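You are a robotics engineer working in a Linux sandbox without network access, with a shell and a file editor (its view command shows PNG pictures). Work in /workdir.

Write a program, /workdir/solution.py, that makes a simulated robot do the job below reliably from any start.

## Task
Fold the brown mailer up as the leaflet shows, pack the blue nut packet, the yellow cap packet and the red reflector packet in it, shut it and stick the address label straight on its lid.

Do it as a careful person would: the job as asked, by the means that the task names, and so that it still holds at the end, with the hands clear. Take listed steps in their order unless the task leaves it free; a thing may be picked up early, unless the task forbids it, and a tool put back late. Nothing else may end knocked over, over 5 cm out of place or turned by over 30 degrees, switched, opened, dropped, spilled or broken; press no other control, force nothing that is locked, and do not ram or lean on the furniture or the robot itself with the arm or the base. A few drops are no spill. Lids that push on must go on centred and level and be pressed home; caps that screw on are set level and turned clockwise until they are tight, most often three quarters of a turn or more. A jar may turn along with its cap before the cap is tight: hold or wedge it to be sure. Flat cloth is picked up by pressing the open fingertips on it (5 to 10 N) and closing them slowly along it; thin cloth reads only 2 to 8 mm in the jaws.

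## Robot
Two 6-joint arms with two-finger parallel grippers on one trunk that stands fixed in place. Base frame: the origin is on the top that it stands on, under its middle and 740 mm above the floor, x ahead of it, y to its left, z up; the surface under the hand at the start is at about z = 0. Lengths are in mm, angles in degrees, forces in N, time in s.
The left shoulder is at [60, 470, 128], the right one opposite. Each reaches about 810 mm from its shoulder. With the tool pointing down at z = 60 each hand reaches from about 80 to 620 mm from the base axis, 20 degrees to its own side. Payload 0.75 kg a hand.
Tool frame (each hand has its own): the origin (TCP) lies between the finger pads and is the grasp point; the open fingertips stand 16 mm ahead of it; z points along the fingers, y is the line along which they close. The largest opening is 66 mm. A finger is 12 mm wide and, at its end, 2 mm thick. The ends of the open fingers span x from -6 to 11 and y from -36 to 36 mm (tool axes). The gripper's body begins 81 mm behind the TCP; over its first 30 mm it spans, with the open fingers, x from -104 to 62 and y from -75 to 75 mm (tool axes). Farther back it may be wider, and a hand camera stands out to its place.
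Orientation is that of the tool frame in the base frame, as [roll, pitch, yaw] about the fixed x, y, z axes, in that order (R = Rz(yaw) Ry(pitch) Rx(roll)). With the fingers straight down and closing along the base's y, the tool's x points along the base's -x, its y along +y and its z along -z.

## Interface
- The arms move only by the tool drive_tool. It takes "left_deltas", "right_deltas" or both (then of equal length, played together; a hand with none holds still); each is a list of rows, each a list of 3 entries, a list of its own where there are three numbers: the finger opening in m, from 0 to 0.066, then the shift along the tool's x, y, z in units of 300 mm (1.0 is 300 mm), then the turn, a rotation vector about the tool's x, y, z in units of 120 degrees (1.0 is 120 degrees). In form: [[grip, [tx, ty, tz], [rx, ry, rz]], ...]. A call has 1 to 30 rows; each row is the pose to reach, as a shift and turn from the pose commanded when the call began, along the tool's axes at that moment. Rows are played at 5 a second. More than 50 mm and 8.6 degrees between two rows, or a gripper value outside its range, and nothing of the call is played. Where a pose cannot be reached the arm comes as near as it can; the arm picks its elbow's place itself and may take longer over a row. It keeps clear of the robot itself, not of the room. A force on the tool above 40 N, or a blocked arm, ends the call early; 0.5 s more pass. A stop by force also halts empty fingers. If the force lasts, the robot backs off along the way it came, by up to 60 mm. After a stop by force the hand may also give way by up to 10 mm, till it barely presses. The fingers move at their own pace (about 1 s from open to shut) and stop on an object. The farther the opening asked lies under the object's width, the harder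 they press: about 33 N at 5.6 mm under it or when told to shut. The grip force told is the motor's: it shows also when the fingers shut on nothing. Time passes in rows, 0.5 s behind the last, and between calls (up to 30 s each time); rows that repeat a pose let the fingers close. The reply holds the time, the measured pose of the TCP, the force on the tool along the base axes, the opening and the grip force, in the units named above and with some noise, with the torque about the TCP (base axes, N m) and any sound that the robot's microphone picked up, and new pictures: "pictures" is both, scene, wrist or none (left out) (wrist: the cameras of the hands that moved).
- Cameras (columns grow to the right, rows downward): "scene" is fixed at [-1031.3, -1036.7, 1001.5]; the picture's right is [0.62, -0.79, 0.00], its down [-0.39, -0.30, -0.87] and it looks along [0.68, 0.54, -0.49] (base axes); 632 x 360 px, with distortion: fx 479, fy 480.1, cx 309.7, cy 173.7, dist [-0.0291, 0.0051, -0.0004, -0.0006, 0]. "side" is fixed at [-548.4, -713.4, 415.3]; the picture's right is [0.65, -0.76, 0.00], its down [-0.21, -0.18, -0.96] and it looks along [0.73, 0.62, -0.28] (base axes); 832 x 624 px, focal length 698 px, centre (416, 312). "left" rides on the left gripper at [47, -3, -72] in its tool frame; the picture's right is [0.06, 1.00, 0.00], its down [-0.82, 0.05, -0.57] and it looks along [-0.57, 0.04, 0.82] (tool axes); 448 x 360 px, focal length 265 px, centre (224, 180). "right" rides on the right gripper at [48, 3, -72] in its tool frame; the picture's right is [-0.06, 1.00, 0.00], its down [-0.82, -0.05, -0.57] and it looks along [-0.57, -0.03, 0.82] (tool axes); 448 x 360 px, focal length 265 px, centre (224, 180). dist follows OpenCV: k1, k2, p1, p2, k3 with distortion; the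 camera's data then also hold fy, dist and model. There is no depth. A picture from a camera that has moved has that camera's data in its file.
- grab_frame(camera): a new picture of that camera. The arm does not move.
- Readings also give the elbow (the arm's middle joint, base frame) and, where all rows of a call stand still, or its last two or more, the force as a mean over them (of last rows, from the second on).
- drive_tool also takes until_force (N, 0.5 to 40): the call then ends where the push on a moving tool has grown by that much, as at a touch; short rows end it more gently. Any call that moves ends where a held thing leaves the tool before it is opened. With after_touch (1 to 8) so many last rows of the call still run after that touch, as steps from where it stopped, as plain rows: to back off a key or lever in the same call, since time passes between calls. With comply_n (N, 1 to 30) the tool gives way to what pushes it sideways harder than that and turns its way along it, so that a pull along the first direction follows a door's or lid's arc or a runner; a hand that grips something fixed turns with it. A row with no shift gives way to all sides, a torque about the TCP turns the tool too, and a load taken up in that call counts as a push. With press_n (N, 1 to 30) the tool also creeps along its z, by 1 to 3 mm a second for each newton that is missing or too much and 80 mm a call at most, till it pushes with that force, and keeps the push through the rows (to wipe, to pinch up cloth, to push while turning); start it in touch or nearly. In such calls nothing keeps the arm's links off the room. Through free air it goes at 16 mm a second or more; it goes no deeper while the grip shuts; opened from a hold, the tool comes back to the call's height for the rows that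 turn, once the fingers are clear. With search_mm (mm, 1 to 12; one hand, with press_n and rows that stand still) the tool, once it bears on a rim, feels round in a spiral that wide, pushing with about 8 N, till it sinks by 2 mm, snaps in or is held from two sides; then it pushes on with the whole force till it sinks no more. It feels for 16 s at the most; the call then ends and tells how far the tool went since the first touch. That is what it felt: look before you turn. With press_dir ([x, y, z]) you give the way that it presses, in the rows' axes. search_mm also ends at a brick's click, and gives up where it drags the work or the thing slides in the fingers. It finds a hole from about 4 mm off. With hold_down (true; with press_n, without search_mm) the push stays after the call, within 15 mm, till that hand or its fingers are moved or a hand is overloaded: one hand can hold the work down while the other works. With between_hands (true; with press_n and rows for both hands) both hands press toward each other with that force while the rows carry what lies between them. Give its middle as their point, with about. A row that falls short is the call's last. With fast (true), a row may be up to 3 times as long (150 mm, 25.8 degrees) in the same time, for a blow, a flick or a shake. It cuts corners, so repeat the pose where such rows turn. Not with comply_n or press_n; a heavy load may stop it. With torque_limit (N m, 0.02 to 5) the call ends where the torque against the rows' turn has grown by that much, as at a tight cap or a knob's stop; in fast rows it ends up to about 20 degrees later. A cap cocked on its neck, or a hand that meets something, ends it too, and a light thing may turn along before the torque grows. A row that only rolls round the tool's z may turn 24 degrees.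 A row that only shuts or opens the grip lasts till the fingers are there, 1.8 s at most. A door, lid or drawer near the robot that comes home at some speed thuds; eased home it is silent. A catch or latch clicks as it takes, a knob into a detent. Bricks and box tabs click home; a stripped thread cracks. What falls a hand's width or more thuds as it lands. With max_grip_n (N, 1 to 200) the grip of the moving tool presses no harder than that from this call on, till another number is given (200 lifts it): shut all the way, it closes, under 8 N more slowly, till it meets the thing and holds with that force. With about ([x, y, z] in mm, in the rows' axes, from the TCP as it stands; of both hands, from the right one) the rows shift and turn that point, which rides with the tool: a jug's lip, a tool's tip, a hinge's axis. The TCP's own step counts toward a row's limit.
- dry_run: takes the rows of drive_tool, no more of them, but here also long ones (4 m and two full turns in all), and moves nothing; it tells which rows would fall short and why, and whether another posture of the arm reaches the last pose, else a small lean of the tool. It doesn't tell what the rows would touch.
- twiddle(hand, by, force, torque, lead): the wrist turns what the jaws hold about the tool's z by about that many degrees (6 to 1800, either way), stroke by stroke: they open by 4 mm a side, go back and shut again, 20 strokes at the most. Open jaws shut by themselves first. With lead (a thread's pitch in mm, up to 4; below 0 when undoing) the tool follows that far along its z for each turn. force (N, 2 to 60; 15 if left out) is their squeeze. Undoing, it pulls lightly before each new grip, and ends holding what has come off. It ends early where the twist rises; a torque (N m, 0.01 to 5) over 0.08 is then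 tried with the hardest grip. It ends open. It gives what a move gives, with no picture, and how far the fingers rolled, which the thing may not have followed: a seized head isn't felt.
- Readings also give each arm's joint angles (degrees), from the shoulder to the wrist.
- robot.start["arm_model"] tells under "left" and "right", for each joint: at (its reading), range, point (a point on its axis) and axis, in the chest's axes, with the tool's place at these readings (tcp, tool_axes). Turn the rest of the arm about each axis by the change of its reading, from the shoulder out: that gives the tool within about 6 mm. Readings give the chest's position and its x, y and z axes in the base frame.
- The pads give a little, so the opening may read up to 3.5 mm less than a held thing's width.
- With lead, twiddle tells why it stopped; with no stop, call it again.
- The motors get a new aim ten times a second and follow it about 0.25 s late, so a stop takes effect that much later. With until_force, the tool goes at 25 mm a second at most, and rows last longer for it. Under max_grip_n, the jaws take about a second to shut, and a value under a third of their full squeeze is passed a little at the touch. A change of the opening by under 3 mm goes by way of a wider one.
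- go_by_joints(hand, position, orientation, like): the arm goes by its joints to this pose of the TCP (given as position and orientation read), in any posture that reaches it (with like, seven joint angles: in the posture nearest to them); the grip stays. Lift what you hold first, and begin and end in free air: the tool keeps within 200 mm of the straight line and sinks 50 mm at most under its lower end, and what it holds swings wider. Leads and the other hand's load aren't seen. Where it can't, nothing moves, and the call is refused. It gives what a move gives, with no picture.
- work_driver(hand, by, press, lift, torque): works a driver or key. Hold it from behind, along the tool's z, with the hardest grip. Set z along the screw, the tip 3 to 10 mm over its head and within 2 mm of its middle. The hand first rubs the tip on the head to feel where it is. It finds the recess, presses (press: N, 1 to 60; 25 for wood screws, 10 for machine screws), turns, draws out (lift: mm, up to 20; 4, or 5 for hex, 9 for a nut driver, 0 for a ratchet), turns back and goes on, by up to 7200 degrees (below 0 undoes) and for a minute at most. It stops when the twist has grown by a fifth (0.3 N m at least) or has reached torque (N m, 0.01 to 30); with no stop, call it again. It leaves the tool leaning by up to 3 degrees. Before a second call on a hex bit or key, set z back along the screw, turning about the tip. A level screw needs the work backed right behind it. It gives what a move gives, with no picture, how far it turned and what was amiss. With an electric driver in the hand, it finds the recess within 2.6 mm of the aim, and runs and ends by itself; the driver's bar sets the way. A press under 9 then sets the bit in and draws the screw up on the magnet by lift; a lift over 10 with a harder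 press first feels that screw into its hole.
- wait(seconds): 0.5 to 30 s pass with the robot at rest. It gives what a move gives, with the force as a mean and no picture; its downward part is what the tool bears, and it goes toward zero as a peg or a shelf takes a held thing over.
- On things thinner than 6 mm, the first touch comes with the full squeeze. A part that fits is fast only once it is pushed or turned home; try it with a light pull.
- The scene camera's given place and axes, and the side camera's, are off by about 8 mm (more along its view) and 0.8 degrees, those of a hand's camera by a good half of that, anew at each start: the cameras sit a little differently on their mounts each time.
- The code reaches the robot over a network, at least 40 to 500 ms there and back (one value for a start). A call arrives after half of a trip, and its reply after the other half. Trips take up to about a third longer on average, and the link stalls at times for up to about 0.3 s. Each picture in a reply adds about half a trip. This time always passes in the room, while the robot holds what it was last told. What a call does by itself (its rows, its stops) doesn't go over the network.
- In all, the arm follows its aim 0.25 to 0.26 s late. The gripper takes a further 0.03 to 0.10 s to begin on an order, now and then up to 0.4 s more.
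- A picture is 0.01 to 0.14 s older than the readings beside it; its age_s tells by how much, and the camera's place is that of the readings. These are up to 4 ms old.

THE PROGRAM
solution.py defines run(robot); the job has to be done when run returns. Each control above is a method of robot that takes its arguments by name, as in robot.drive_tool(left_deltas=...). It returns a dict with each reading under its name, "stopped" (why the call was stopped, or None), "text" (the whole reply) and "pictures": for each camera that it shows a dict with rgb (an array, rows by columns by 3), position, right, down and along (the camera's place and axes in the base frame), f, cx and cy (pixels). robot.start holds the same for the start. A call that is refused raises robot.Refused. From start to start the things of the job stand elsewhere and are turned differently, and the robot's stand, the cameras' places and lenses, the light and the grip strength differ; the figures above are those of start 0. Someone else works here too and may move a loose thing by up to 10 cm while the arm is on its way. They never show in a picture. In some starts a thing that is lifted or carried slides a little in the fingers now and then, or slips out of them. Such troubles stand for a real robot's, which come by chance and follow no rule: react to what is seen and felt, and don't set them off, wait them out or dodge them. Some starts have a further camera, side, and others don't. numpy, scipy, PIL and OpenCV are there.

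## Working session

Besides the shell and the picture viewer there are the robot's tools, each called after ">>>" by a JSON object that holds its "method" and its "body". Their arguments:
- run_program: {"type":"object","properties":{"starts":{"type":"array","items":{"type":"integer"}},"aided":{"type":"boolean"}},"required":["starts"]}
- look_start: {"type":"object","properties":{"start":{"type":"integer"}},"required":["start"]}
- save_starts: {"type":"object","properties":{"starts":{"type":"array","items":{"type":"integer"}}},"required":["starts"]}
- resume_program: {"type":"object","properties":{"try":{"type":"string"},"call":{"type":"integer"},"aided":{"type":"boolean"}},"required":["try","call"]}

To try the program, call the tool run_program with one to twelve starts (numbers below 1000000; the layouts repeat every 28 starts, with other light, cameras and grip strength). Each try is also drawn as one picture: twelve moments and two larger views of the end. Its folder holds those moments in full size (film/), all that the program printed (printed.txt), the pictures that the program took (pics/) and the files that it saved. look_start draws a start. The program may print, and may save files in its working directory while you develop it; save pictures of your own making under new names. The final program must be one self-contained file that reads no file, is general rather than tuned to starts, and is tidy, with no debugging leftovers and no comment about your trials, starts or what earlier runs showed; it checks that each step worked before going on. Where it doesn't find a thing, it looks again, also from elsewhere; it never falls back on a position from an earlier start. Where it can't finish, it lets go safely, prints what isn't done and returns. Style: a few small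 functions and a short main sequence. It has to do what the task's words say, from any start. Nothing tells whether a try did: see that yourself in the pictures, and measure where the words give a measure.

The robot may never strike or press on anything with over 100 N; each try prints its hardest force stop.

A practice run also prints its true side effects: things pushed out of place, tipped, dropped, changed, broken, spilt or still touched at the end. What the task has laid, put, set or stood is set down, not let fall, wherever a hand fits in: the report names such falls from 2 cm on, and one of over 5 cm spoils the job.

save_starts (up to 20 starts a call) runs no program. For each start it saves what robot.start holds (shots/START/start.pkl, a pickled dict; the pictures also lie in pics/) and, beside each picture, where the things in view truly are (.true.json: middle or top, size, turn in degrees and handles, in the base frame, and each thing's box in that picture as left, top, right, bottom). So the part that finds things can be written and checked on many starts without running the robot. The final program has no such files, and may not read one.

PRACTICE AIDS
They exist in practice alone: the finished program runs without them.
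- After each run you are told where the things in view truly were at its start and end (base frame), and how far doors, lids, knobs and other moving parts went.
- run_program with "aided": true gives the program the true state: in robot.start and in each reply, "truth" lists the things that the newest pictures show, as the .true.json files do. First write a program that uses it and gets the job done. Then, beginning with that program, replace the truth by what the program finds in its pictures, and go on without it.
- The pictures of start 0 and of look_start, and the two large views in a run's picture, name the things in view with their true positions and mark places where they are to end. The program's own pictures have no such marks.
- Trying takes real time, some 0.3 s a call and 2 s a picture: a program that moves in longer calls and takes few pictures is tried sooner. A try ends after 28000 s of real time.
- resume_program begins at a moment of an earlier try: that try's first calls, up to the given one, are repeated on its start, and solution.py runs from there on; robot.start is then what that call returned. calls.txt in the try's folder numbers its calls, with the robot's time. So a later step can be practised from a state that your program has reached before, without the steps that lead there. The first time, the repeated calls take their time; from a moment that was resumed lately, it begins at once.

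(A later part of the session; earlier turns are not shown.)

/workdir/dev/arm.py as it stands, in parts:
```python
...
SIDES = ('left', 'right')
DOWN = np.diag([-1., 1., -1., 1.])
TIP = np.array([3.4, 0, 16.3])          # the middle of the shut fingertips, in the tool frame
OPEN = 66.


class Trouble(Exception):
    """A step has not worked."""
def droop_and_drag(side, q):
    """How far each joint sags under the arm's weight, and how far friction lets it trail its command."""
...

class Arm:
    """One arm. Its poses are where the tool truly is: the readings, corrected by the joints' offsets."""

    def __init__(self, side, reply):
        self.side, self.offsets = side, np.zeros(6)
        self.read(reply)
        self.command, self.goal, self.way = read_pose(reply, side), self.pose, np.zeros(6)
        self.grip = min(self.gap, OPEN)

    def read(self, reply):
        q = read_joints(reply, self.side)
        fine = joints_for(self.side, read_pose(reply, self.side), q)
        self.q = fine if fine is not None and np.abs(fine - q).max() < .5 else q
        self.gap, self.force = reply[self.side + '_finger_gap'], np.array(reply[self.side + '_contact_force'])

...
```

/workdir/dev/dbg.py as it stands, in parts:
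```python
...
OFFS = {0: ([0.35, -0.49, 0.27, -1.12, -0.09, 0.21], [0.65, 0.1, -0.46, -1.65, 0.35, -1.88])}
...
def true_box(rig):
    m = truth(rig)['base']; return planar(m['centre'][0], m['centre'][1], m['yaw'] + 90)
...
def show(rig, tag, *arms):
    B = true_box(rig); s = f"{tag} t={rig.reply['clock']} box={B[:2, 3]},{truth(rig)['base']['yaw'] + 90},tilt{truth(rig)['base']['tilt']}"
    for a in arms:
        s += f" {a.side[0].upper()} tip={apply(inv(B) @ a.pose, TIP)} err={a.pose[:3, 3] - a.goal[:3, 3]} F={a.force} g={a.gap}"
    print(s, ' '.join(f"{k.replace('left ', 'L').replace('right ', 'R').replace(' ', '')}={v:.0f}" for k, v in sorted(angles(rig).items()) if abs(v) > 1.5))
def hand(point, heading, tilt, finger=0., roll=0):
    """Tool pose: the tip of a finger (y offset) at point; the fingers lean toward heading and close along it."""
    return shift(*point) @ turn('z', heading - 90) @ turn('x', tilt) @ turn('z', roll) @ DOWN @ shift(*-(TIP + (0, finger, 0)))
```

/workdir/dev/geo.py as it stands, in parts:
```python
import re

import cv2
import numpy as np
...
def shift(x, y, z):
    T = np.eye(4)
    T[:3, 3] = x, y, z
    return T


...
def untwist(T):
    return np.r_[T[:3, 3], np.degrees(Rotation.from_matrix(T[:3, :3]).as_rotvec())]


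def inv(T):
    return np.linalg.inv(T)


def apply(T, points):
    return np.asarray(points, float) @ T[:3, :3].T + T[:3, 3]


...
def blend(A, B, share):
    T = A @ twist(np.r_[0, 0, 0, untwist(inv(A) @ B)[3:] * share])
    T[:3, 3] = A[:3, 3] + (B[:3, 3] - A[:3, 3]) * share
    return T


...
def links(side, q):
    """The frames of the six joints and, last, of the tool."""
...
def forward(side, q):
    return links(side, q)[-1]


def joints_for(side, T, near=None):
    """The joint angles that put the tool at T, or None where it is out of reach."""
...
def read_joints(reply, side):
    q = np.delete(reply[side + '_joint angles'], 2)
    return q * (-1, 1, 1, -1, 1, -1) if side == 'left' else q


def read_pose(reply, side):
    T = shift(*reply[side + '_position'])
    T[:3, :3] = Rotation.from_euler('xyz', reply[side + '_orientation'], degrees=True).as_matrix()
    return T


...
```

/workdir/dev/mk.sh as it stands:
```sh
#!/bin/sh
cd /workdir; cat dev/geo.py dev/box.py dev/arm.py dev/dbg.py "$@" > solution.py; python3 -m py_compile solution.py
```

View /workdir/pics/m.png

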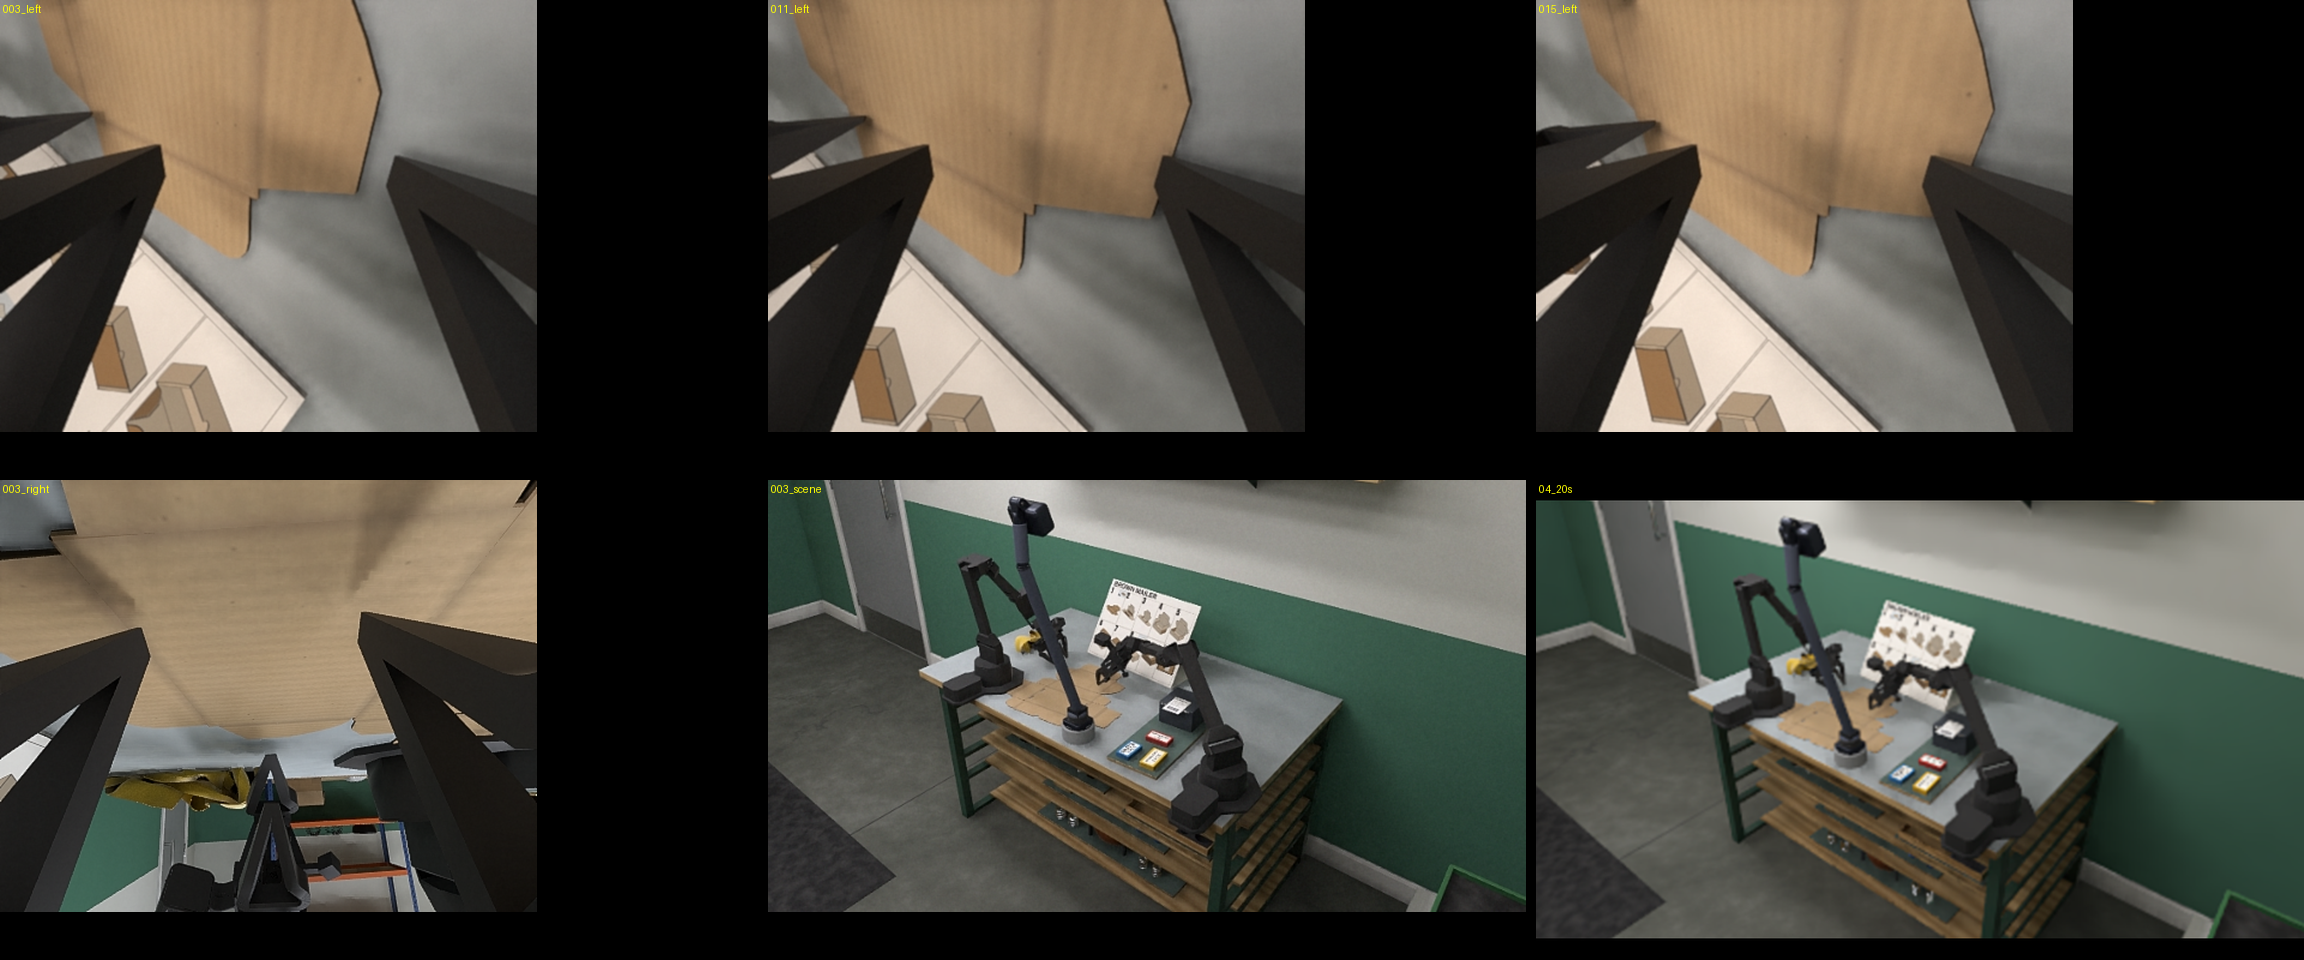

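```bash
cd /workdir; cat > dev/t.py <<'E'
import sys,pickle
exec(open('dev/geo.py').read()+open('dev/arm.py').read())
np.set_printoptions(precision=2,suppress=True,linewidth=190)
L=pickle.load(open('runs/005_start0/log.pkl','rb'))
AX=[2,1,1,2,1,2]
def tau(h,r):
    q=read_joints(r,h);F=links(h,q);f=np.array(r[h+'_contact_force']);m=np.array(r[h+'_torque'])
    return np.array([(np.cross(F[-1][:3,3]-F[j][:3,3],f)/1000+m)@F[j][:3,AX[j]] for j in range(6)])
for h in ('left','right'):
  E=[];T=[]
  for k in range(3,63):
    r=L[k];qc=joints_for(h,r['cmd'][h]);q=joints_for(h,read_pose(r,h))
    E.append(q-qc-droop_and_drag(h,q)[0]);T.append(tau(h,r))
  E=np.array(E);T=np.array(T)
  for j in range(6):
    c=np.polyfit(E[:,j],T[:,j],1);print(h,j,'Nm/deg',c,'r',np.corrcoef(E[:,j],T[:,j])[0,1].round(2),T[:,j].std().round(2))
for r in L[64:71]:
    h='left';qc=joints_for(h,r['cmd'][h]);q=joints_for(h,read_pose(r,h));print(q-qc,tau(h,r),r['left_contact_force'],r['left_torque'])
E
python3 dev/t.py
```

```text
left 0 Nm/deg [0.22 0.  ] r 0.29 0.19
left 1 Nm/deg [0.19 0.03] r 0.32 0.27
left 2 Nm/deg [1.42 0.08] r 0.89 0.72
left 3 Nm/deg [-0.03  0.  ] r -0.1 0.11
left 4 Nm/deg [-0.3   0.01] r -0.29 0.34
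left 5 Nm/deg [0. 0.] r 0.02 0.02
right 0 Nm/deg [ 0.31 -0.01] r 0.2 0.3
right 1 Nm/deg [-0.09  0.16] r -0.22 0.27
right 2 Nm/deg [1.87 0.02] r 0.93 1.05
right 3 Nm/deg [ 0.02 -0.01] r 0.04 0.13
right 4 Nm/deg [-0.79 -0.  ] r -0.37 0.63
right 5 Nm/deg [-0.01  0.  ] r -0.09 0.02
[ 0.1  -0.02  0.74 -0.04 -0.14  0.13] [-0.05  0.27  0.82 -0.06  0.31  0.02] [-1.0, 1.7, -0.7] [-0.1, 0.02, -0.02]
[ 0.06  0.25 -0.35  0.12  0.51 -0.02] [-0.03 -0.59 -0.97 -0.05 -0.25 -0.03] [0.6, -1.6, 1.7] [0.08, 0.04, 0.03]
[ 0.02  0.16 -0.01  0.13  0.25 -0.06] [-0.14 -0.68 -0.88 -0.05 -0.16  0.01] [0.2, -1.3, 2.1] [0.08, 0.03, -0.01]
[-0.03  0.08 -0.1   0.25  0.38 -0.2 ] [-0.14 -0.8  -0.74 -0.    0.03  0.04] [0.0, -0.7, 2.9] [0.14, 0.05, -0.04]
[-0.01 -0.47 -0.35  0.25  1.17 -0.18] [ 0.11 -4.94 -1.71  0.17  1.87 -0.04] [-2.1, 4.5, 20.9] [0.86, 0.2, 0.04]
[-0.03 -1.14 -0.46  0.31  1.82 -0.34] [-0.28 -8.13 -2.79  0.05  3.07 -0.06] [-4.8, 6.8, 34.4] [1.39, 0.34, 0.06]
[-0.07 -1.99 -0.68  0.37  2.76 -0.62] [ 0.11 -1.56 -1.29  0.07  0.11 -0.02] [0.6, -0.5, 5.7] [0.24, 0.07, 0.02]
```

```bash
cd /workdir; python3 - <<'E'
s=open('dev/arm.py').read()
a=s.index("class Arm:")
s=s[:a]+'''class Aim(NamedTuple):
    """What a hand is to do: its true pose, its opening and the force (N, base axes) that its fingertips exert."""
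    pose: np.ndarray
    grip: float
    push: np.ndarray


class Arm:
    """One arm. Its poses are where the tool truly is: the readings, corrected by the joints' offsets."""

    def __init__(self, side, reply):
        self.side, self.offsets = side, np.zeros(6)
        self.read(reply)
        self.command, self.way = read_pose(reply, side), np.zeros(6)
        self.aim = Aim(self.pose, min(self.gap, OPEN), np.zeros(3))

    def read(self, reply):
        q = read_joints(reply, self.side)
        fine = joints_for(self.side, read_pose(reply, self.side), q)
        self.q = fine if fine is not None and np.abs(fine - q).max() < .5 else q
        self.gap, self.force = reply[self.side + '_finger_gap'], np.array(reply[self.side + '_contact_force'])

    @property
    def pose(self):
        return forward(self.side, self.q + self.offsets)

    @property
    def goal(self):
        return self.aim.pose

    def joints(self, aim, near):
        """The joint readings that reach a pose, with what the joints yield under the push added."""
        q = joints_for(self.side, aim.pose, near)
        if q is None:
            raise Trouble(f'the {self.side} hand cannot reach {aim.pose[:3, 3].round()}')
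        tip = apply(aim.pose, TIP)
        torques = [np.cross(tip - F[:3, 3], aim.push) @ F[:3, k] for F, k in zip(links(self.side, q), JOINT_AXES)]
        return q - self.offsets + np.degrees(np.array(torques) / 1000 / STIFFNESS)

    def commands(self, aims):
        """For each aim, the command that brings the soft arm there, and the way its joints last moved."""
        q, way, out = self.joints(self.aim, self.q), self.way, []
        for aim in aims:
            last, q = q, self.joints(aim, q)
            way = np.clip(way + (q - last) / .2, -1, 1)
            droop, drag = droop_and_drag(self.side, q)
            out.append((forward(self.side, q - droop + drag * way), way))
        return out

    def learn(self, share):
        """In free air: take what is left between aim and reading into the idea of the command."""
        droop, drag = droop_and_drag(self.side, self.q)
        self.command = blend(self.command, forward(self.side, self.q - droop + drag * self.way), share)

    def track(self, path, grip=None, push=None, mm=30, degrees=6):
        """Rows along a path of poses; a pose may come as (pose, push) or (pose, push, grip)."""
        start, rows = self.aim._replace(grip=self.aim.grip if grip is None else grip), []
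        for point in path:
            T, force, gap = (*point, None)[:3] if isinstance(point, tuple) else (point, push, None)
            end = Aim(T, start.grip if gap is None else gap, start.push if force is None else np.array(force, float))
            way = untwist(inv(start.pose) @ T)
            n = int(np.ceil(max(1, np.linalg.norm(way[:3]) / mm, np.linalg.norm(way[3:]) / degrees,
                                np.linalg.norm(end.push - start.push) / 4)))
            rows += [Aim(blend(start.pose, T, i / n), end.grip, start.push + (end.push - start.push) * i / n)
                     for i in range(1, n + 1)]
            start = end
        return rows


class Rig:
    def __init__(self, robot):
        self.robot, self.reply = robot, robot.start
        self.arms = {side: Arm(side, robot.start) for side in SIDES}
        self.left, self.right = self.arms.values()

    def take(self, reply):
        self.reply = reply
        for arm in self.arms.values():
            arm.read(reply)
        return reply

    def play(self, tracks, pictures='none', **options):
        """Plays {arm: aims}, one row each. Returns why it was stopped, if it was."""
        count = max(map(len, tracks.values()))
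        for first in range(0, count, 30):
            rows, plans = {}, {}
            for arm, track in tracks.items():
                aims = (track + track[-1:] * count)[first:min(first + 30, count)]
                plans[arm] = aims, arm.commands(aims)
                moves = [untwist(inv(arm.command) @ C) for C, _ in plans[arm][1]]
                rows[arm.side + '_deltas'] = [[aim.grip / 1000, (m[:3] / 300).tolist(), (m[3:] / 120).tolist()]
                                              for aim, m in zip(aims, moves)]
            last = first + 30 >= count
            stopped = self.take(self.robot.drive_tool(pictures=pictures if last else 'none', **rows, **options))['stopped']
            for arm, (aims, commands) in plans.items():
                if stopped:
                    self.after_stop(arm, aims, commands, stopped)
                else:
                    arm.aim, (arm.command, arm.way) = aims[-1], commands[-1]
            if stopped:
                print(stopped)
                return stopped
        return None

    def after_stop(self, arm, aims, commands, why):
        found = re.search(r'row (\\d+)', why)
        row = min(int(found.group(1)), len(aims)) - 1 if found else len(aims) - 1
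        here, end = read_pose(self.reply, arm.side), commands[row][0]
        begin = commands[row - 1][0] if row else arm.command
        line = end[:3, 3] - begin[:3, 3]
        share = np.clip((here[:3, 3] - begin[:3, 3]) @ line / max(line @ line, 1e-6), -2, 1)
        arm.command = blend(begin, end, share) if "row's line" in why else here
        arm.aim, arm.way = Aim(arm.pose, aims[row].grip, np.zeros(3)), commands[row][1]

    def move(self, paths, grip=None, push=None, mm=30, degrees=6, free=False, **options):
        """Moves {arm: path}; the hands start together."""
        stopped = self.play({arm: arm.track(path, grip, push, mm, degrees) for arm, path in paths.items()}, **options)
        if free and not stopped:
            for arm in paths:
                arm.learn(.5)
        return stopped

    def go(self, arm, *path, **options):
        return self.move({arm: path or [arm.goal]}, **options)

    def wait(self, seconds):
        self.take(self.robot.wait(seconds=seconds))

'''
s=s.replace("OPEN = 66.\n","OPEN = 66.\nJOINT_AXES = (2, 1, 1, 2, 1, 2)\nSTIFFNESS = np.array([200., 340, 320, 60, 120, 40])     # N m a radian\n")
open('dev/arm.py','w').write(s)
s=open('dev/geo.py').read().replace("import re\n","import re\nfrom typing import NamedTuple\n");open('dev/geo.py','w').write(s)
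s=open('dev/dbg.py').read()
s=s.replace("tip={apply(inv(B) @ a.pose, TIP)}","tip={min((apply(inv(B) @ a.pose, TIP + (0, k * a.gap / 2, 0)) for k in (1, -1)), key=lambda p: p[2])}")
s+='''def begin(robot, n=0):
    rig = Rig(robot)
    for a, o in zip((rig.left, rig.right), OFFS[n]):
        a.offsets = np.array(o); a.aim = a.aim._replace(pose=a.pose)
    return rig, rig.left, rig.right
'''
open('dev/dbg.py','w').write(s)
E
cat > dev/e4.py <<'E'
def run(robot):
    rig, L, R = begin(robot)
    B = true_box(rig)
    hold = lambda z: B @ hand((180, -60, z), 90, 35, roll=90)
    scoop = lambda y, z, tilt=40: B @ hand((182, y, z), -90, tilt, finger=33, roll=180)
    rig.move({L: [shift(250, 300, 220) @ DOWN, scoop(150, 60)], R: [shift(300, -150, 250) @ DOWN, hold(60)]}, free=True)
    rig.move({L: [scoop(150, 15)], R: [hold(20)]}, mm=10, free=True, pictures='wrist'); show(rig, 'near', L, R)
    rig.go(R, hold(6), (hold(6), (0, 0, -12)), mm=4); show(rig, 'hold', R)
    rig.go(L, scoop(150, 1), (scoop(150, 1), (0, 0, -4)), mm=4); show(rig, 'touch', L)
    for y, z, f in ((142, 1, (0,0,-4)), (137, 1, (0,-3,-4)), (135, 1, (0,-7,-4)), (135, 1, (0,-7,0)), (135, 3, (0,-7,0)), (134, 7, (0,-7,0)), (130, 12, (0,-3,0)), (115, 22, (0,0,0)), (105, 30, None), (90, 35, None), (70, 30, None), (60, 22, None)):
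        rig.go(L, (scoop(y, z), f), mm=3, pictures='wrist' if y in (134, 105, 70) else 'none'); show(rig, f'y{y}', L)
    rig.go(L, scoop(120, 70), mm=10, pictures='wrist'); show(rig, 'off', L)
    for i in range(2): rig.wait(5); show(rig, 'wait')
E
dev/mk.sh dev/e4.py
```

```text
(no output)
```

>>> {"method": "run_program", "body": {"starts": [0], "aided": true}}

```text
start 0: the program ran to its end; ended at 49 s after 19 calls; force stops 2, the hardest at 46 N; side effects: none; picture: runs/007_start0/film.png
truly, at the start (base frame, mm): brown mailer middle [102.0, 191.0, 2.0], turned -83.0 degrees; blue nut packet middle [17.0, -185.0, 20.0], turned 3.0 degrees; brown mailer inside top [106.0, 192.0, 3.0], turned -83.0 degrees; yellow cap packet middle [28.0, -265.0, 20.0], turned 7.0 degrees; red reflector packet middle [120.0, -217.0, 20.0], turned -83.0 degrees; address label middle [217.0, -209.0, 87.0], turned -85.0 degrees; brown mailer right lid wing middle [284.0, 103.0, 2.0], turned to 0.0 degrees (shut 90.0, open 0.0); brown mailer right back ear middle [200.0, 82.0, 2.0], turned to 0.0 degrees (shut 90.0, open 0.0); brown mailer right inner wall middle [124.0, -1.0, 2.0], turned to 0.0 degrees (shut 90.0, open 0.0); label feeder middle [260.0, -206.0, 49.0], turned -85.0 degrees; brown mailer right wall top middle [120.0, 31.0, 2.0], turned to 0.0 degrees (shut 90.0, open 0.0); brown mailer right outer wall middle [116.0, 64.0, 2.0], turned to -0.0 degrees (shut 90.0, open 0.0); brown mailer lid middle [271.0, 211.0, 2.0], turned to -0.0 degrees (shut 90.0, open 0.0); mailer leaflet middle [520.0, 153.0, 133.0], turned -94.0 degrees; brown mailer back wall middle [187.0, 201.0, 2.0], turned to -0.0 degrees (shut 90.0, open 0.0);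 brown mailer tuck flap middle [351.0, 220.0, 2.0], turned to -0.0 degrees (shut 90.0, open 0.0)
truly, at the end (base frame, mm): brown mailer middle [102.0, 191.0, 2.0], turned -84.0 degrees; blue nut packet middle [17.0, -185.0, 20.0], turned 3.0 degrees; brown mailer inside top [106.0, 191.0, 3.0], turned -84.0 degrees; yellow cap packet middle [28.0, -265.0, 20.0], turned 7.0 degrees; red reflector packet middle [120.0, -217.0, 20.0], turned -83.0 degrees; address label middle [217.0, -209.0, 87.0], turned -85.0 degrees; brown mailer right lid wing middle [284.0, 101.0, 2.0], turned to 0.1 degrees (shut 90.0, open 0.0); brown mailer lid middle [271.0, 209.0, 2.0], turned to -0.0 degrees (shut 90.0, open 0.0); brown mailer tuck flap middle [352.0, 217.0, 2.0], turned to 0.1 degrees (shut 90.0, open 0.0); brown mailer left lid wing middle [261.0, 317.0, 2.0], turned to 0.0 degrees (shut 90.0, open 0.0); brown mailer right back ear middle [199.0, 81.0, 2.0], turned to 0.1 degrees (shut 90.0, open 0.0); brown mailer back wall middle [188.0, 200.0, 2.0], turned to 0.0 degrees (shut 90.0, open 0.0); brown mailer left back ear middle [173.0, 319.0, 2.0], turned to 0.0 degrees (shut 90.0, open 0.0); brown mailer right outer wall middle [115.0, 63.0, 2.0], turned to 0.0 degrees (shut 90.0, open 0.0); brown mailer right wall top middle [119.0, 31.0, 2.0], turned to -0.0 degrees (shut 90.0, open 0.0); brown mailer left outer wall middle [88.0, 318.0, 2.0], turned to 0.0 degrees (shut 90.0, open 0.0)
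truly, parts that move: brown mailer right lid wing turns from 90 (shut) to 0 (open) degrees: 0 at the start, 0 to 0.1 on the way, 0.1 at the end; brown mailer right back ear turns from 90 (shut) to 0 (open) degrees: 0 at the start, 0 to 0.1 on the way, 0.1 at the end; brown mailer right inner wall turns from 90 (shut) to 0 (open) degrees: 0 at the start, 0 to 0 on the way, 0 at the end; brown mailer right wall top turns from 90 (shut) to 0 (open) degrees: 0 at the start, 0 to 0 on the way, -0 at the end; brown mailer right outer wall turns from 90 (shut) to 0 (open) degrees: -0 at the start, -0 to -0 on the way, 0 at the end; brown mailer lid turns from 90 (shut) to 0 (open) degrees: -0 at the start, -0 to -0 on the way, -0 at the end; brown mailer back wall turns from 90 (shut) to 0 (open) degrees: -0 at the start, -0 to -0 on the way, 0 at the end; brown mailer tuck flap turns from 90 (shut) to 0 (open) degrees: -0 at the start, -0 to 0.1 on the way, 0.1 at the end
near t=8.7 box=[102. 191.],7.0,tilt0 L tip=[182.7 150.   16.5] err=[0.7 0.5 1.7] F=[0.  0.4 1.5] g=66.0 R tip=[147.3 -58.4  19.8] err=[-0.   1.7  0. ] F=[1.4 0.6 1.4] g=66.0 
hold t=11.4 box=[102. 192.],7.0,tilt0 R tip=[146.7 -60.    6.5] err=[-0.4  1.   0.7] F=[-0.1  2.1 14.1] g=66.0 
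touch t=13.2 box=[102. 192.],7.0,tilt0 L tip=[182.4 149.1   2.6] err=[0.4 0.7 1.3] F=[-1.7  3.7 13.1] g=65.0 
y142 t=14.7 box=[102. 192.],7.0,tilt0 L tip=[182.5 148.5   2.2] err=[0.9 7.9 0.9] F=[-13.6  21.6  29.6] g=65.5 
stopped in row 2 (left hand): the force on the tool passed its limit at 46 N (the readings are from after the stop); the commanded pose is now the measured one
y137 t=15.9 box=[102. 192.],7.0,tilt0 L tip=[182.6 148.5   2.6] err=[0. 0. 0.] F=[-3.8  1.7  8.9] g=65.5 
stopped in row 5 (left hand): the force on the tool passed its limit at 44 N (the readings are from after the stop); the commanded pose is now the measured one
y135 t=17.7 box=[102. 192.],7.0,tilt0 L tip=[182.7 146.4   2.8] err=[0. 0. 0.] F=[ 0.4 -1.2  1.4] g=65.5 
y135 t=19.6 box=[102. 191.],6.0,tilt0 L tip=[182.5 136.5   3.7] err=[ 2.7 -1.1  2.8] F=[-2.   0.   0.9] g=66.0 
y135 t=20.6 box=[102. 191.],6.0,tilt0 L tip=[181.4 136.3   3.8] err=[ 2.1 -1.4  0.9] F=[ 0.1 -0.3 -3.3] g=66.0 
y134 t=22.0 box=[102. 191.],6.0,tilt0 L tip=[180.5 134.5   8.4] err=[ 1.3 -2.3  1.5] F=[-0.2 -0.6 -2.1] g=66.0 
y130 t=23.6 box=[102. 191.],6.0,tilt0 L tip=[180.9 132.5  12.8] err=[ 1.2 -0.4  0.8] F=[-0.5  1.1 -2.8] g=66.0 
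y115 t=25.9 box=[102. 191.],6.0,tilt0 L tip=[182.  119.8  22.2] err=[1.7 1.7 0.1] F=[ 0.8  0.3 -2.2] g=66.0 
y105 t=27.8 box=[102. 191.],6.0,tilt0 L tip=[183.7 110.3  30.8] err=[3.3 2.3 0.8] F=[ 0.   0.  -2.9] g=66.0 
y90 t=30.0 box=[102. 191.],6.0,tilt0 L tip=[183.2  94.7  36. ] err=[2.6 1.8 0.9] F=[-0.7  1.2 -1.3] g=66.0 
y70 t=32.3 box=[102. 191.],6.0,tilt0 L tip=[184.2  74.3  31.3] err=[3.2 1.5 1.3] F=[-1.8  1.2  0.9] g=66.0 
y60 t=34.3 box=[102. 191.],6.0,tilt0 L tip=[183.7  63.2  23.6] err=[2.6 0.3 1.7] F=[-1.1  1.4  0.3] g=66.0 
off t=36.8 box=[102. 191.],6.0,tilt0 L tip=[182.6 124.1  70.7] err=[2.7 1.2 0.7] F=[-0.3 -0.3 -3. ] g=66.0 
wait t=42.9 box=[102. 191.],6.0,tilt0 
wait t=48.7 box=[102. 191.],6.0,tilt0
```

```bash
cd /workdir
cat > dev/e4.py <<'E'
def run(robot):
    rig, L, R = begin(robot)
    B = true_box(rig)
    hold = lambda z: B @ hand((180, -40, z), 90, 35, roll=90)
    scoop = lambda y, z, tilt=6, g=66: B @ hand((182, y, z), -90, tilt, finger=g/2, roll=180)
    rig.move({L: [shift(250, 300, 220) @ DOWN, scoop(142, 60)], R: [shift(300, -150, 250) @ DOWN, hold(60)]}, free=True)
    rig.move({L: [scoop(142, 15)], R: [hold(20)]}, mm=10, free=True, pictures='wrist'); show(rig, 'near', L, R)
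    rig.go(R, hold(6), (hold(6), (0, 0, -15)), mm=4); show(rig, 'hold', R)
    for z in (5, 3, 2, 1, 0, -1, -2):
        rig.go(L, scoop(142, z), mm=4); show(rig, 'touch', L)
        if L.force[2] > 4: break
    for g in (56, 50):
        rig.go(L, grip=g); show(rig, 'close', L)
    rig.go(L, push=(0, -5, 0), pictures='wrist'); show(rig, 'push', L, R)
    for y, z, t, f in ((134, 3, 6, None), (134, 7, 6, None), (132, 12, 6, None), (125, 20, 10, (0,-2,0)), (112, 26, 20, (0,0,0)), (100, 30, 30, None), (85, 30, 30, None)):
        rig.go(L, (scoop(y, z, t, 50), f), mm=3, degrees=3, pictures='wrist' if y in (132, 100) else 'none'); show(rig, f'y{y}', L)
    rig.go(L, scoop(120, 25, 30, 50), mm=10, pictures='wrist'); show(rig, 'off', L)
    for i in range(2): rig.wait(5); show(rig, 'wait')
E
dev/mk.sh dev/e4.py
```

```text
(no output)
```

>>> {"method": "run_program", "body": {"starts": [0], "aided": true}}

```text
start 0: the program ran to its end; ended at 46 s after 21 calls; force stops 0; side effects: spares box lid is still touched; picture: runs/008_start0/film.png
truly, at the start (base frame, mm): brown mailer middle [102.0, 191.0, 2.0], turned -83.0 degrees; blue nut packet middle [17.0, -185.0, 20.0], turned 3.0 degrees; brown mailer inside top [106.0, 192.0, 3.0], turned -83.0 degrees; yellow cap packet middle [28.0, -265.0, 20.0], turned 7.0 degrees; red reflector packet middle [120.0, -217.0, 20.0], turned -83.0 degrees; address label middle [217.0, -209.0, 87.0], turned -85.0 degrees; brown mailer right lid wing middle [284.0, 103.0, 2.0], turned to 0.0 degrees (shut 90.0, open 0.0); brown mailer right back ear middle [200.0, 82.0, 2.0], turned to 0.0 degrees (shut 90.0, open 0.0); brown mailer right inner wall middle [124.0, -1.0, 2.0], turned to 0.0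 degrees (shut 90.0, open 0.0); label feeder middle [260.0, -206.0, 49.0], turned -85.0 degrees; brown mailer right wall top middle [120.0, 31.0, 2.0], turned to 0.0 degrees (shut 90.0, open 0.0); brown mailer right outer wall middle [116.0, 64.0, 2.0], turned to -0.0 degrees (shut 90.0, open 0.0); brown mailer lid middle [271.0, 211.0, 2.0], turned to -0.0 degrees (shut 90.0, open 0.0); mailer leaflet middle [520.0, 153.0, 133.0], turned -94.0 degrees; brown mailer back wall middle [187.0, 201.0, 2.0], turned to -0.0 degrees (shut 90.0, open 0.0); brown mailer tuck flap middle [351.0, 220.0, 2.0], turned to -0.0 degrees (shut 90.0, open 0.0)
truly, at the end (base frame, mm): brown mailer middle [117.0, 176.0, 2.0], turned -83.0 degrees; blue nut packet middle [17.0, -185.0, 20.0], turned 3.0 degrees; brown mailer inside top [121.0, 177.0, 3.0], turned -83.0 degrees; yellow cap packet middle [28.0, -265.0, 20.0], turned 7.0 degrees; red reflector packet middle [120.0, -217.0, 20.0], turned -83.0 degrees; address label middle [217.0, -209.0, 87.0], turned -85.0 degrees; brown mailer lid middle [286.0, 196.0, 1.0], turned to 0.0 degrees (shut 90.0, open 0.0); brown mailer left lid wing middle [274.0, 303.0, 7.0], turned to 13.5 degrees (shut 90.0, open 0.0); brown mailer right lid wing middle [299.0, 88.0, 2.0], turned to 0.2 degrees (shut 90.0, open 0.0); brown mailer tuck flap middle [366.0, 205.0, 2.0], turned to 0.3 degrees (shut 90.0, open 0.0); brown mailer left back ear middle [187.0, 305.0, 2.0], turned to 0.2 degrees (shut 90.0, open 0.0); brown mailer back wall middle [202.0, 186.0, 2.0], turned to -0.0 degrees (shut 90.0, open 0.0); brown mailer right back ear middle [214.0, 67.0, 2.0], turned to 0.1 degrees (shut 90.0, open 0.0); brown mailer left outer wall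 middle [102.0, 303.0, 2.0], turned to 0.0 degrees (shut 90.0, open 0.0); brown mailer left wall top middle [98.0, 336.0, 2.0], turned to -0.0 degrees (shut 90.0, open 0.0); brown mailer left inner wall middle [94.0, 368.0, 2.0], turned to -0.0 degrees (shut 90.0, open 0.0)
truly, parts that move: brown mailer right lid wing turns from 90 (shut) to 0 (open) degrees: 0 at the start, 0 to 0.2 on the way, 0.2 at the end; brown mailer right back ear turns from 90 (shut) to 0 (open) degrees: 0 at the start, 0 to 0.1 on the way, 0.1 at the end; brown mailer right inner wall turns from 90 (shut) to 0 (open) degrees: 0 at the start, 0 to 0 on the way, 0 at the end; brown mailer right wall top turns from 90 (shut) to 0 (open) degrees: 0 at the start, 0 to 0 on the way, 0 at the end; brown mailer right outer wall turns from 90 (shut) to 0 (open) degrees: -0 at the start, -0 to -0 on the way, 0 at the end; brown mailer lid turns from 90 (shut) to 0 (open) degrees: -0 at the start, -0 to -0 on the way, 0 at the end; brown mailer back wall turns from 90 (shut) to 0 (open) degrees: -0 at the start, -0.1 to -0 on the way, -0 at the end; brown mailer tuck flap turns from 90 (shut) to 0 (open) degrees: -0 at the start, -0 to 0.3 on the way, 0.3 at the end
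near t=8.5 box=[102. 191.],7.0,tilt0 L tip=[182.3 141.5  15.8] err=[ 0.5 -0.1  1.3] F=[-0.1 -0.3  1.5] g=66.0 R tip=[147.8 -38.6  19.5] err=[ 0.5  1.7 -0.2] F=[1.5 0.7 1.3] g=66.0 
hold t=11.3 box=[101. 191.],7.0,tilt0 R tip=[149.  -40.3   6.3] err=[ 1.  -0.   0.4] F=[-0.4  1.7 15.6] g=66.0 
touch t=12.8 box=[101. 190.],7.0,tilt0 L tip=[183.6 143.4   5.8] err=[0.5 0.6 0.8] F=[1.1 1.1 2.2] g=66.0 
touch t=13.9 box=[101. 190.],7.0,tilt0 L tip=[183.  143.6   3.7] err=[-0.2  0.8  0.8] F=[ 0.9 -0.5  1.7] g=66.0 
touch t=15.0 box=[101. 190.],7.0,tilt0 L tip=[183.  143.6   3.2] err=[-0.2  0.8  1.3] F=[ 0.  -0.7  2.1] g=66.0 
touch t=16.1 box=[101. 190.],7.0,tilt0 L tip=[183.  143.3   1.8] err=[-0.2  0.4  0.9] F=[0.  0.4 2. ] g=66.0 
touch t=17.1 box=[101. 190.],7.0,tilt0 L tip=[183.2 143.4   0.9] err=[0.1 0.5 1. ] F=[-0.1 -0.1  6.4] g=66.0 
close t=18.4 box=[101. 190.],7.0,tilt0 L tip=[183.5 141.9   0.9] err=[0.2 3.7 0.3] F=[-1.2  5.4  9.1] g=56.6 
close t=19.6 box=[101. 190.],7.0,tilt0 L tip=[181.9 137.5   1.3] err=[-1.4  2.5  0.3] F=[0.3 1.2 3.7] g=49.7 
push t=20.9 box=[101. 190.],7.0,tilt0 L tip=[182.4 135.8   1.2] err=[-0.6  0.6  0.4] F=[-4.1  5.5  0.9] g=50.4 R tip=[149.1 -39.6   6.2] err=[ 0.9 -0.2  0.4] F=[ 2.1  1.7 18.8] g=66.0 
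y134 t=22.1 box=[101. 190.],7.0,tilt0 L tip=[182.3 135.5   2.7] err=[-0.8  0.3 -0.3] F=[-0.4  3.8 -3.6] g=50.4 Lwing=2
y134 t=23.5 box=[101. 190.],7.0,tilt0 L tip=[182.3 135.5   5.7] err=[-0.5  0.3 -1.3] F=[-2.2  4.1 -4.2] g=50.4 Lwing=5
y132 t=24.8 box=[101. 190.],7.0,tilt0 L tip=[182.3 134.9  10.3] err=[-0.7  1.7 -1.9] F=[-1.   5.8 -3.4] g=50.4 Lwing=10
y125 t=26.6 box=[102. 191.],7.0,tilt0 L tip=[182.1 131.5  18.9] err=[-0.3  5.7 -1.4] F=[2.4 5.9 0.4] g=50.9 Lwing=21
y112 t=28.5 box=[104. 189.],6.0,tilt0 L tip=[180.6 133.1  21.8] err=[ 1.1 14.  -4.5] F=[-3.  17.9  6. ] g=52.3 Lwing=24
y100 t=30.2 box=[109. 185.],6.0,tilt0 L tip=[181.  129.2  27.8] err=[ 5.1 18.1 -2.1] F=[-4.9 25.3 13.6] g=52.3 Lwing=32
y85 t=32.5 box=[117. 177.],6.0,tilt0 L tip=[181.3 128.6  28.5] err=[11.7 24.5 -1.2] F=[-8.5 30.3 16.7] g=52.6 Lwing=33
off t=34.1 box=[117. 176.],7.0,tilt0 L tip=[168.  136.   25.8] err=[-0.8 -0.8  0.6] F=[ 2.2 -1.6 -1.5] g=49.7 Lwing=14
wait t=40.1 box=[117. 176.],7.0,tilt0 Lwing=14
wait t=46.0 box=[117. 176.],7.0,tilt0 Lwing=14
```

```bash
cd /workdir
python3 - <<'E'
s=open('dev/e4.py').read()
s=s[:s.index("    for y, z, t, f")]+'''    def arc(a, r, off=0):
        a = np.radians(a); return 87 + r * np.cos(a) + off * np.sin(a), 1.5 + r * np.sin(a) - off * np.cos(a)
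    for a in (10, 20, 35, 50, 60):
        path = [(scoop(*arc(b, 50), 6, 50), B[:3, :3] @ (0, -4 * np.cos(np.radians(b)), 0)) for b in (a - 5, a)]
        rig.go(L, *path, mm=3); show(rig, f'lift{a}', L)
    rig.go(L, (scoop(*arc(50, 65), 20, 50), (0, 0, 0)), grip=66, mm=10); show(rig, 'rel', L)
    rig.wait(3); show(rig, 'wait')
    last = 20
    for top in (90, 110, 130, 150, 170):
        rig.go(L, scoop(*arc(last, 60, 3), 35), scoop(*arc(last, 42, 3), 35), mm=10)
        rig.go(L, *[scoop(*arc(b, 42, 2), 35 if b < 100 else 35 - (b - 100) * 1.) for b in range(last, top + 1, 10)], mm=8); show(rig, f'fold{top}', L)
        last = top - 60
        rig.go(L, *[scoop(*arc(b, 42, 2), 35 if b < 100 else 35 - (b - 100) * 1.) for b in range(top, last - 1, -10)], mm=10); show(rig, f'rel', L)
        rig.wait(4); show(rig, 'wait')
    rig.go(L, pictures='wrist')
    for i in range(3): rig.wait(25); show(rig, 'wait')
'''
open('dev/e4.py','w').write(s)
E
dev/mk.sh dev/e4.py
```

```text
(no output)
```

>>> {"method": "run_program", "body": {"starts": [0], "aided": true}}

```text
start 0: the program ran to its end; ended at 176 s after 42 calls; force stops 2, the hardest at 40 N; side effects: spares box lid is still touched; picture: runs/009_start0/film.png
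truly, at the start (base frame, mm): brown mailer middle [102.0, 191.0, 2.0], turned -83.0 degrees; blue nut packet middle [17.0, -185.0, 20.0], turned 3.0 degrees; brown mailer inside top [106.0, 192.0, 3.0], turned -83.0 degrees; yellow cap packet middle [28.0, -265.0, 20.0], turned 7.0 degrees; red reflector packet middle [120.0, -217.0, 20.0], turned -83.0 degrees; address label middle [217.0, -209.0, 87.0], turned -85.0 degrees; brown mailer right lid wing middle [284.0, 103.0, 2.0], turned to 0.0 degrees (shut 90.0, open 0.0); brown mailer right back ear middle [200.0, 82.0, 2.0], turned to 0.0 degrees (shut 90.0, open 0.0); brown mailer right inner wall middle [124.0, -1.0, 2.0], turned to 0.0 degrees (shut 90.0, open 0.0); label feeder middle [260.0, -206.0, 49.0], turned -85.0 degrees; brown mailer right wall top middle [120.0, 31.0, 2.0], turned to 0.0 degrees (shut 90.0, open 0.0); brown mailer right outer wall middle [116.0, 64.0, 2.0], turned to -0.0 degrees (shut 90.0, open 0.0); brown mailer lid middle [271.0, 211.0, 2.0], turned to -0.0 degrees (shut 90.0, open 0.0); mailer leaflet middle [520.0, 153.0, 133.0], turned -94.0 degrees; brown mailer back wall middle [187.0, 201.0, 2.0], turned to -0.0 degrees (shut 90.0, open 0.0); brown mailer tuck flap middle [351.0, 220.0, 2.0], turned to -0.0 degrees (shut 90.0, open 0.0)
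truly, at the end (base frame, mm): brown mailer middle [129.0, 186.0, 2.0], turned -85.0 degrees; blue nut packet middle [17.0, -185.0, 20.0], turned 3.0 degrees; brown mailer inside top [133.0, 187.0, 3.0], turned -85.0 degrees; yellow cap packet middle [28.0, -265.0, 20.0], turned 7.0 degrees; red reflector packet middle [120.0, -217.0, 20.0], turned -83.0 degrees; address label middle [217.0, -209.0, 87.0], turned -85.0 degrees; brown mailer lid middle [299.0, 200.0, 2.0], turned to 0.0 degrees (shut 90.0, open 0.0); brown mailer right lid wing middle [309.0, 92.0, 2.0], turned to 0.3 degrees (shut 90.0, open 0.0); brown mailer left lid wing middle [291.0, 309.0, 2.0], turned to 1.2 degrees (shut 90.0, open 0.0); brown mailer tuck flap middle [380.0, 207.0, 2.0], turned to 0.4 degrees (shut 90.0, open 0.0); brown mailer back wall middle [215.0, 193.0, 2.0], turned to -0.0 degrees (shut 90.0, open 0.0); brown mailer left back ear middle [204.0, 313.0, 2.0], turned to 0.4 degrees (shut 90.0, open 0.0); brown mailer right back ear middle [223.0, 74.0, 2.0], turned to 0.2 degrees (shut 90.0, open 0.0); brown mailer left outer wall middle [119.0, 314.0, 2.0], turned to 0.0 degrees (shut 90.0, open 0.0); brown mailer left wall top middle [116.0, 347.0, 2.0], turned to -0.1 degrees (shut 90.0, open 0.0); brown mailer right outer wall middle [140.0, 59.0, 2.0], turned to 0.0 degrees (shut 90.0, open 0.0)
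truly, parts that move: brown mailer right lid wing turns from 90 (shut) to 0 (open) degrees: 0 at the start, 0 to 0.3 on the way, 0.3 at the end; brown mailer right back ear turns from 90 (shut) to 0 (open) degrees: 0 at the start, 0 to 0.2 on the way, 0.2 at the end; brown mailer right inner wall turns from 90 (shut) to 0 (open) degrees: 0 at the start, 0 to 0 on the way, 0 at the end; brown mailer right wall top turns from 90 (shut) to 0 (open) degrees: 0 at the start, 0 to 0 on the way, 0 at the end; brown mailer right outer wall turns from 90 (shut) to 0 (open) degrees: -0 at the start, -0 to -0 on the way, 0 at the end; brown mailer lid turns from 90 (shut) to 0 (open) degrees: -0 at the start, -0 to -0 on the way, 0 at the end; brown mailer back wall turns from 90 (shut) to 0 (open) degrees: -0 at the start, -0 to -0 on the way, -0 at the end; brown mailer tuck flap turns from 90 (shut) to 0 (open) degrees: -0 at the start, -0 to 0.4 on the way, 0.4 at the end
66.0 
lift10 t=22.9 box=[101. 191.],7.0,tilt0 L tip=[184.  133.   11.2] err=[ 1.4 -2.7  1.3] F=[-0.3  0.4 -2.3] g=49.9 
lift20 t=24.5 box=[101. 191.],7.0,tilt0 L tip=[183.6 130.2  19.5] err=[ 1.1 -3.2  1.1] F=[ 0.8 -0.1 -3. ] g=49.9 
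lift35 t=26.4 box=[101. 191.],7.0,tilt0 L tip=[183.2 124.8  31.3] err=[ 0.7 -2.7  1.5] F=[-0.6 -0.2 -2.3] g=49.9 
lift50 t=28.3 box=[101. 191.],7.0,tilt0 L tip=[182.9 115.4  40.6] err=[ 0.2 -3.4  1. ] F=[-0.1  1.  -1.8] g=49.9 
lift60 t=30.0 box=[101. 191.],7.0,tilt0 L tip=[183.4 108.7  46.8] err=[ 0.6 -2.9  2.2] F=[-0.3  0.4 -1.9] g=49.9 
rel t=31.5 box=[101. 191.],7.0,tilt0 L tip=[183.2 135.3  49.3] err=[ 0.1 -0.8  0.7] F=[ 2.3 -0.2  0.1] g=66.0 
wait t=35.3 box=[101. 191.],7.0,tilt0 
fold90 t=39.9 box=[101. 191.],7.0,tilt0 L tip=[183.   87.8  45.4] err=[-0.1 -0.9  2. ] F=[-2.5  1.  -0.4] g=66.0 
rel t=42.1 box=[101. 191.],7.0,tilt0 L tip=[183.6 124.   22.3] err=[ 0.4 -0.1  1.6] F=[0.9 0.  1.2] g=66.0 
wait t=47.0 box=[101. 191.],7.0,tilt0 
fold110 t=51.5 box=[101. 191.],7.0,tilt0 L tip=[183.6  72.9  43.5] err=[ 0.7 -1.1  2.1] F=[-2.2  2.2  0.1] g=66.0 
rel t=54.0 box=[101. 191.],7.0,tilt0 L tip=[183.2 114.5  33.3] err=[ 0.2 -0.6  1.1] F=[-0.3  0.4  0.4] g=66.0 
wait t=58.9 box=[101. 191.],7.0,tilt0 
fold130 t=63.8 box=[111. 190.],6.0,tilt0 L tip=[189.   80.1  43.8] err=[15.3 15.6  9.6] F=[-8.1 26.8 18.6] g=66.0 
rel t=66.7 box=[111. 190.],6.0,tilt0 L tip=[170.3 108.3  39.3] err=[-1.2 -0.1 -1. ] F=[ 2.  -0.6  0. ] g=66.0 
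wait t=71.5 box=[111. 190.],6.0,tilt0 
stopped in row 11 (left hand): the force on the tool passed its limit at 40 N (the readings are from after the stop); the commanded pose is now the measured one
fold150 t=76.3 box=[111. 190.],6.0,tilt0 L tip=[176.2  73.4  38.6] err=[0. 0. 0.] F=[ 2.2 -1.4  0.3] g=66.0 
stopped in row 4 (left hand): the force on the tool passed its limit at 40 N (the readings are from after the stop) (hand on the other arm); the commanded pose is now the measured one
rel t=77.8 box=[125. 187.],5.0,tilt0 L tip=[172.1  85.7  39.9] err=[0. 0. 0.] F=[ 1.9 -1.7  0.2] g=66.0 
wait t=82.7 box=[125. 187.],5.0,tilt0 
fold170 t=88.2 box=[132. 186.],5.0,tilt0 L tip=[156.    2.3  31.3] err=[ 1.6 10.8 44.5] F=[-1.6  2.4 -0.6] g=66.0 
rel t=91.7 box=[129. 186.],5.0,tilt0 L tip=[160.2 108.2  48.9] err=[ 2.2 38.4 15.1] F=[ 1.1 -0.7  1.3] g=66.0 
wait t=96.6 box=[129. 186.],5.0,tilt0 
wait t=123.7 box=[129. 186.],5.0,tilt0 
wait t=149.5 box=[129. 186.],5.0,tilt0 
wait t=175.4 box=[129. 186.],5.0,tilt0
```

```bash
cd /workdir; tail -n +10 $(ls -d runs/* | tail -1)/printed.txt | cut -c1-170 | head -14
```

```text
push t=21.0 box=[102. 191.],7.0,tilt0 L tip=[182.1 136.8   1.5] err=[0.4 3.  0.7] F=[-0.2  1.7  0.8] g=49.9 R tip=[147.3 -40.    6.2] err=[0.2 0.1 0.4] F=[ 2.   5.6 15.5]
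lift10 t=22.9 box=[101. 191.],7.0,tilt0 L tip=[184.  133.   11.2] err=[ 1.4 -2.7  1.3] F=[-0.3  0.4 -2.3] g=49.9 
lift20 t=24.5 box=[101. 191.],7.0,tilt0 L tip=[183.6 130.2  19.5] err=[ 1.1 -3.2  1.1] F=[ 0.8 -0.1 -3. ] g=49.9 
lift35 t=26.4 box=[101. 191.],7.0,tilt0 L tip=[183.2 124.8  31.3] err=[ 0.7 -2.7  1.5] F=[-0.6 -0.2 -2.3] g=49.9 
lift50 t=28.3 box=[101. 191.],7.0,tilt0 L tip=[182.9 115.4  40.6] err=[ 0.2 -3.4  1. ] F=[-0.1  1.  -1.8] g=49.9 
lift60 t=30.0 box=[101. 191.],7.0,tilt0 L tip=[183.4 108.7  46.8] err=[ 0.6 -2.9  2.2] F=[-0.3  0.4 -1.9] g=49.9 
rel t=31.5 box=[101. 191.],7.0,tilt0 L tip=[183.2 135.3  49.3] err=[ 0.1 -0.8  0.7] F=[ 2.3 -0.2  0.1] g=66.0 
wait t=35.3 box=[101. 191.],7.0,tilt0 
fold90 t=39.9 box=[101. 191.],7.0,tilt0 L tip=[183.   87.8  45.4] err=[-0.1 -0.9  2. ] F=[-2.5  1.  -0.4] g=66.0 
rel t=42.1 box=[101. 191.],7.0,tilt0 L tip=[183.6 124.   22.3] err=[ 0.4 -0.1  1.6] F=[0.9 0.  1.2] g=66.0 
wait t=47.0 box=[101. 191.],7.0,tilt0 
fold110 t=51.5 box=[101. 191.],7.0,tilt0 L tip=[183.6  72.9  43.5] err=[ 0.7 -1.1  2.1] F=[-2.2  2.2  0.1] g=66.0 
rel t=54.0 box=[101. 191.],7.0,tilt0 L tip=[183.2 114.5  33.3] err=[ 0.2 -0.6  1.1] F=[-0.3  0.4  0.4] g=66.0 
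wait t=58.9 box=[101. 191.],7.0,tilt0 
```

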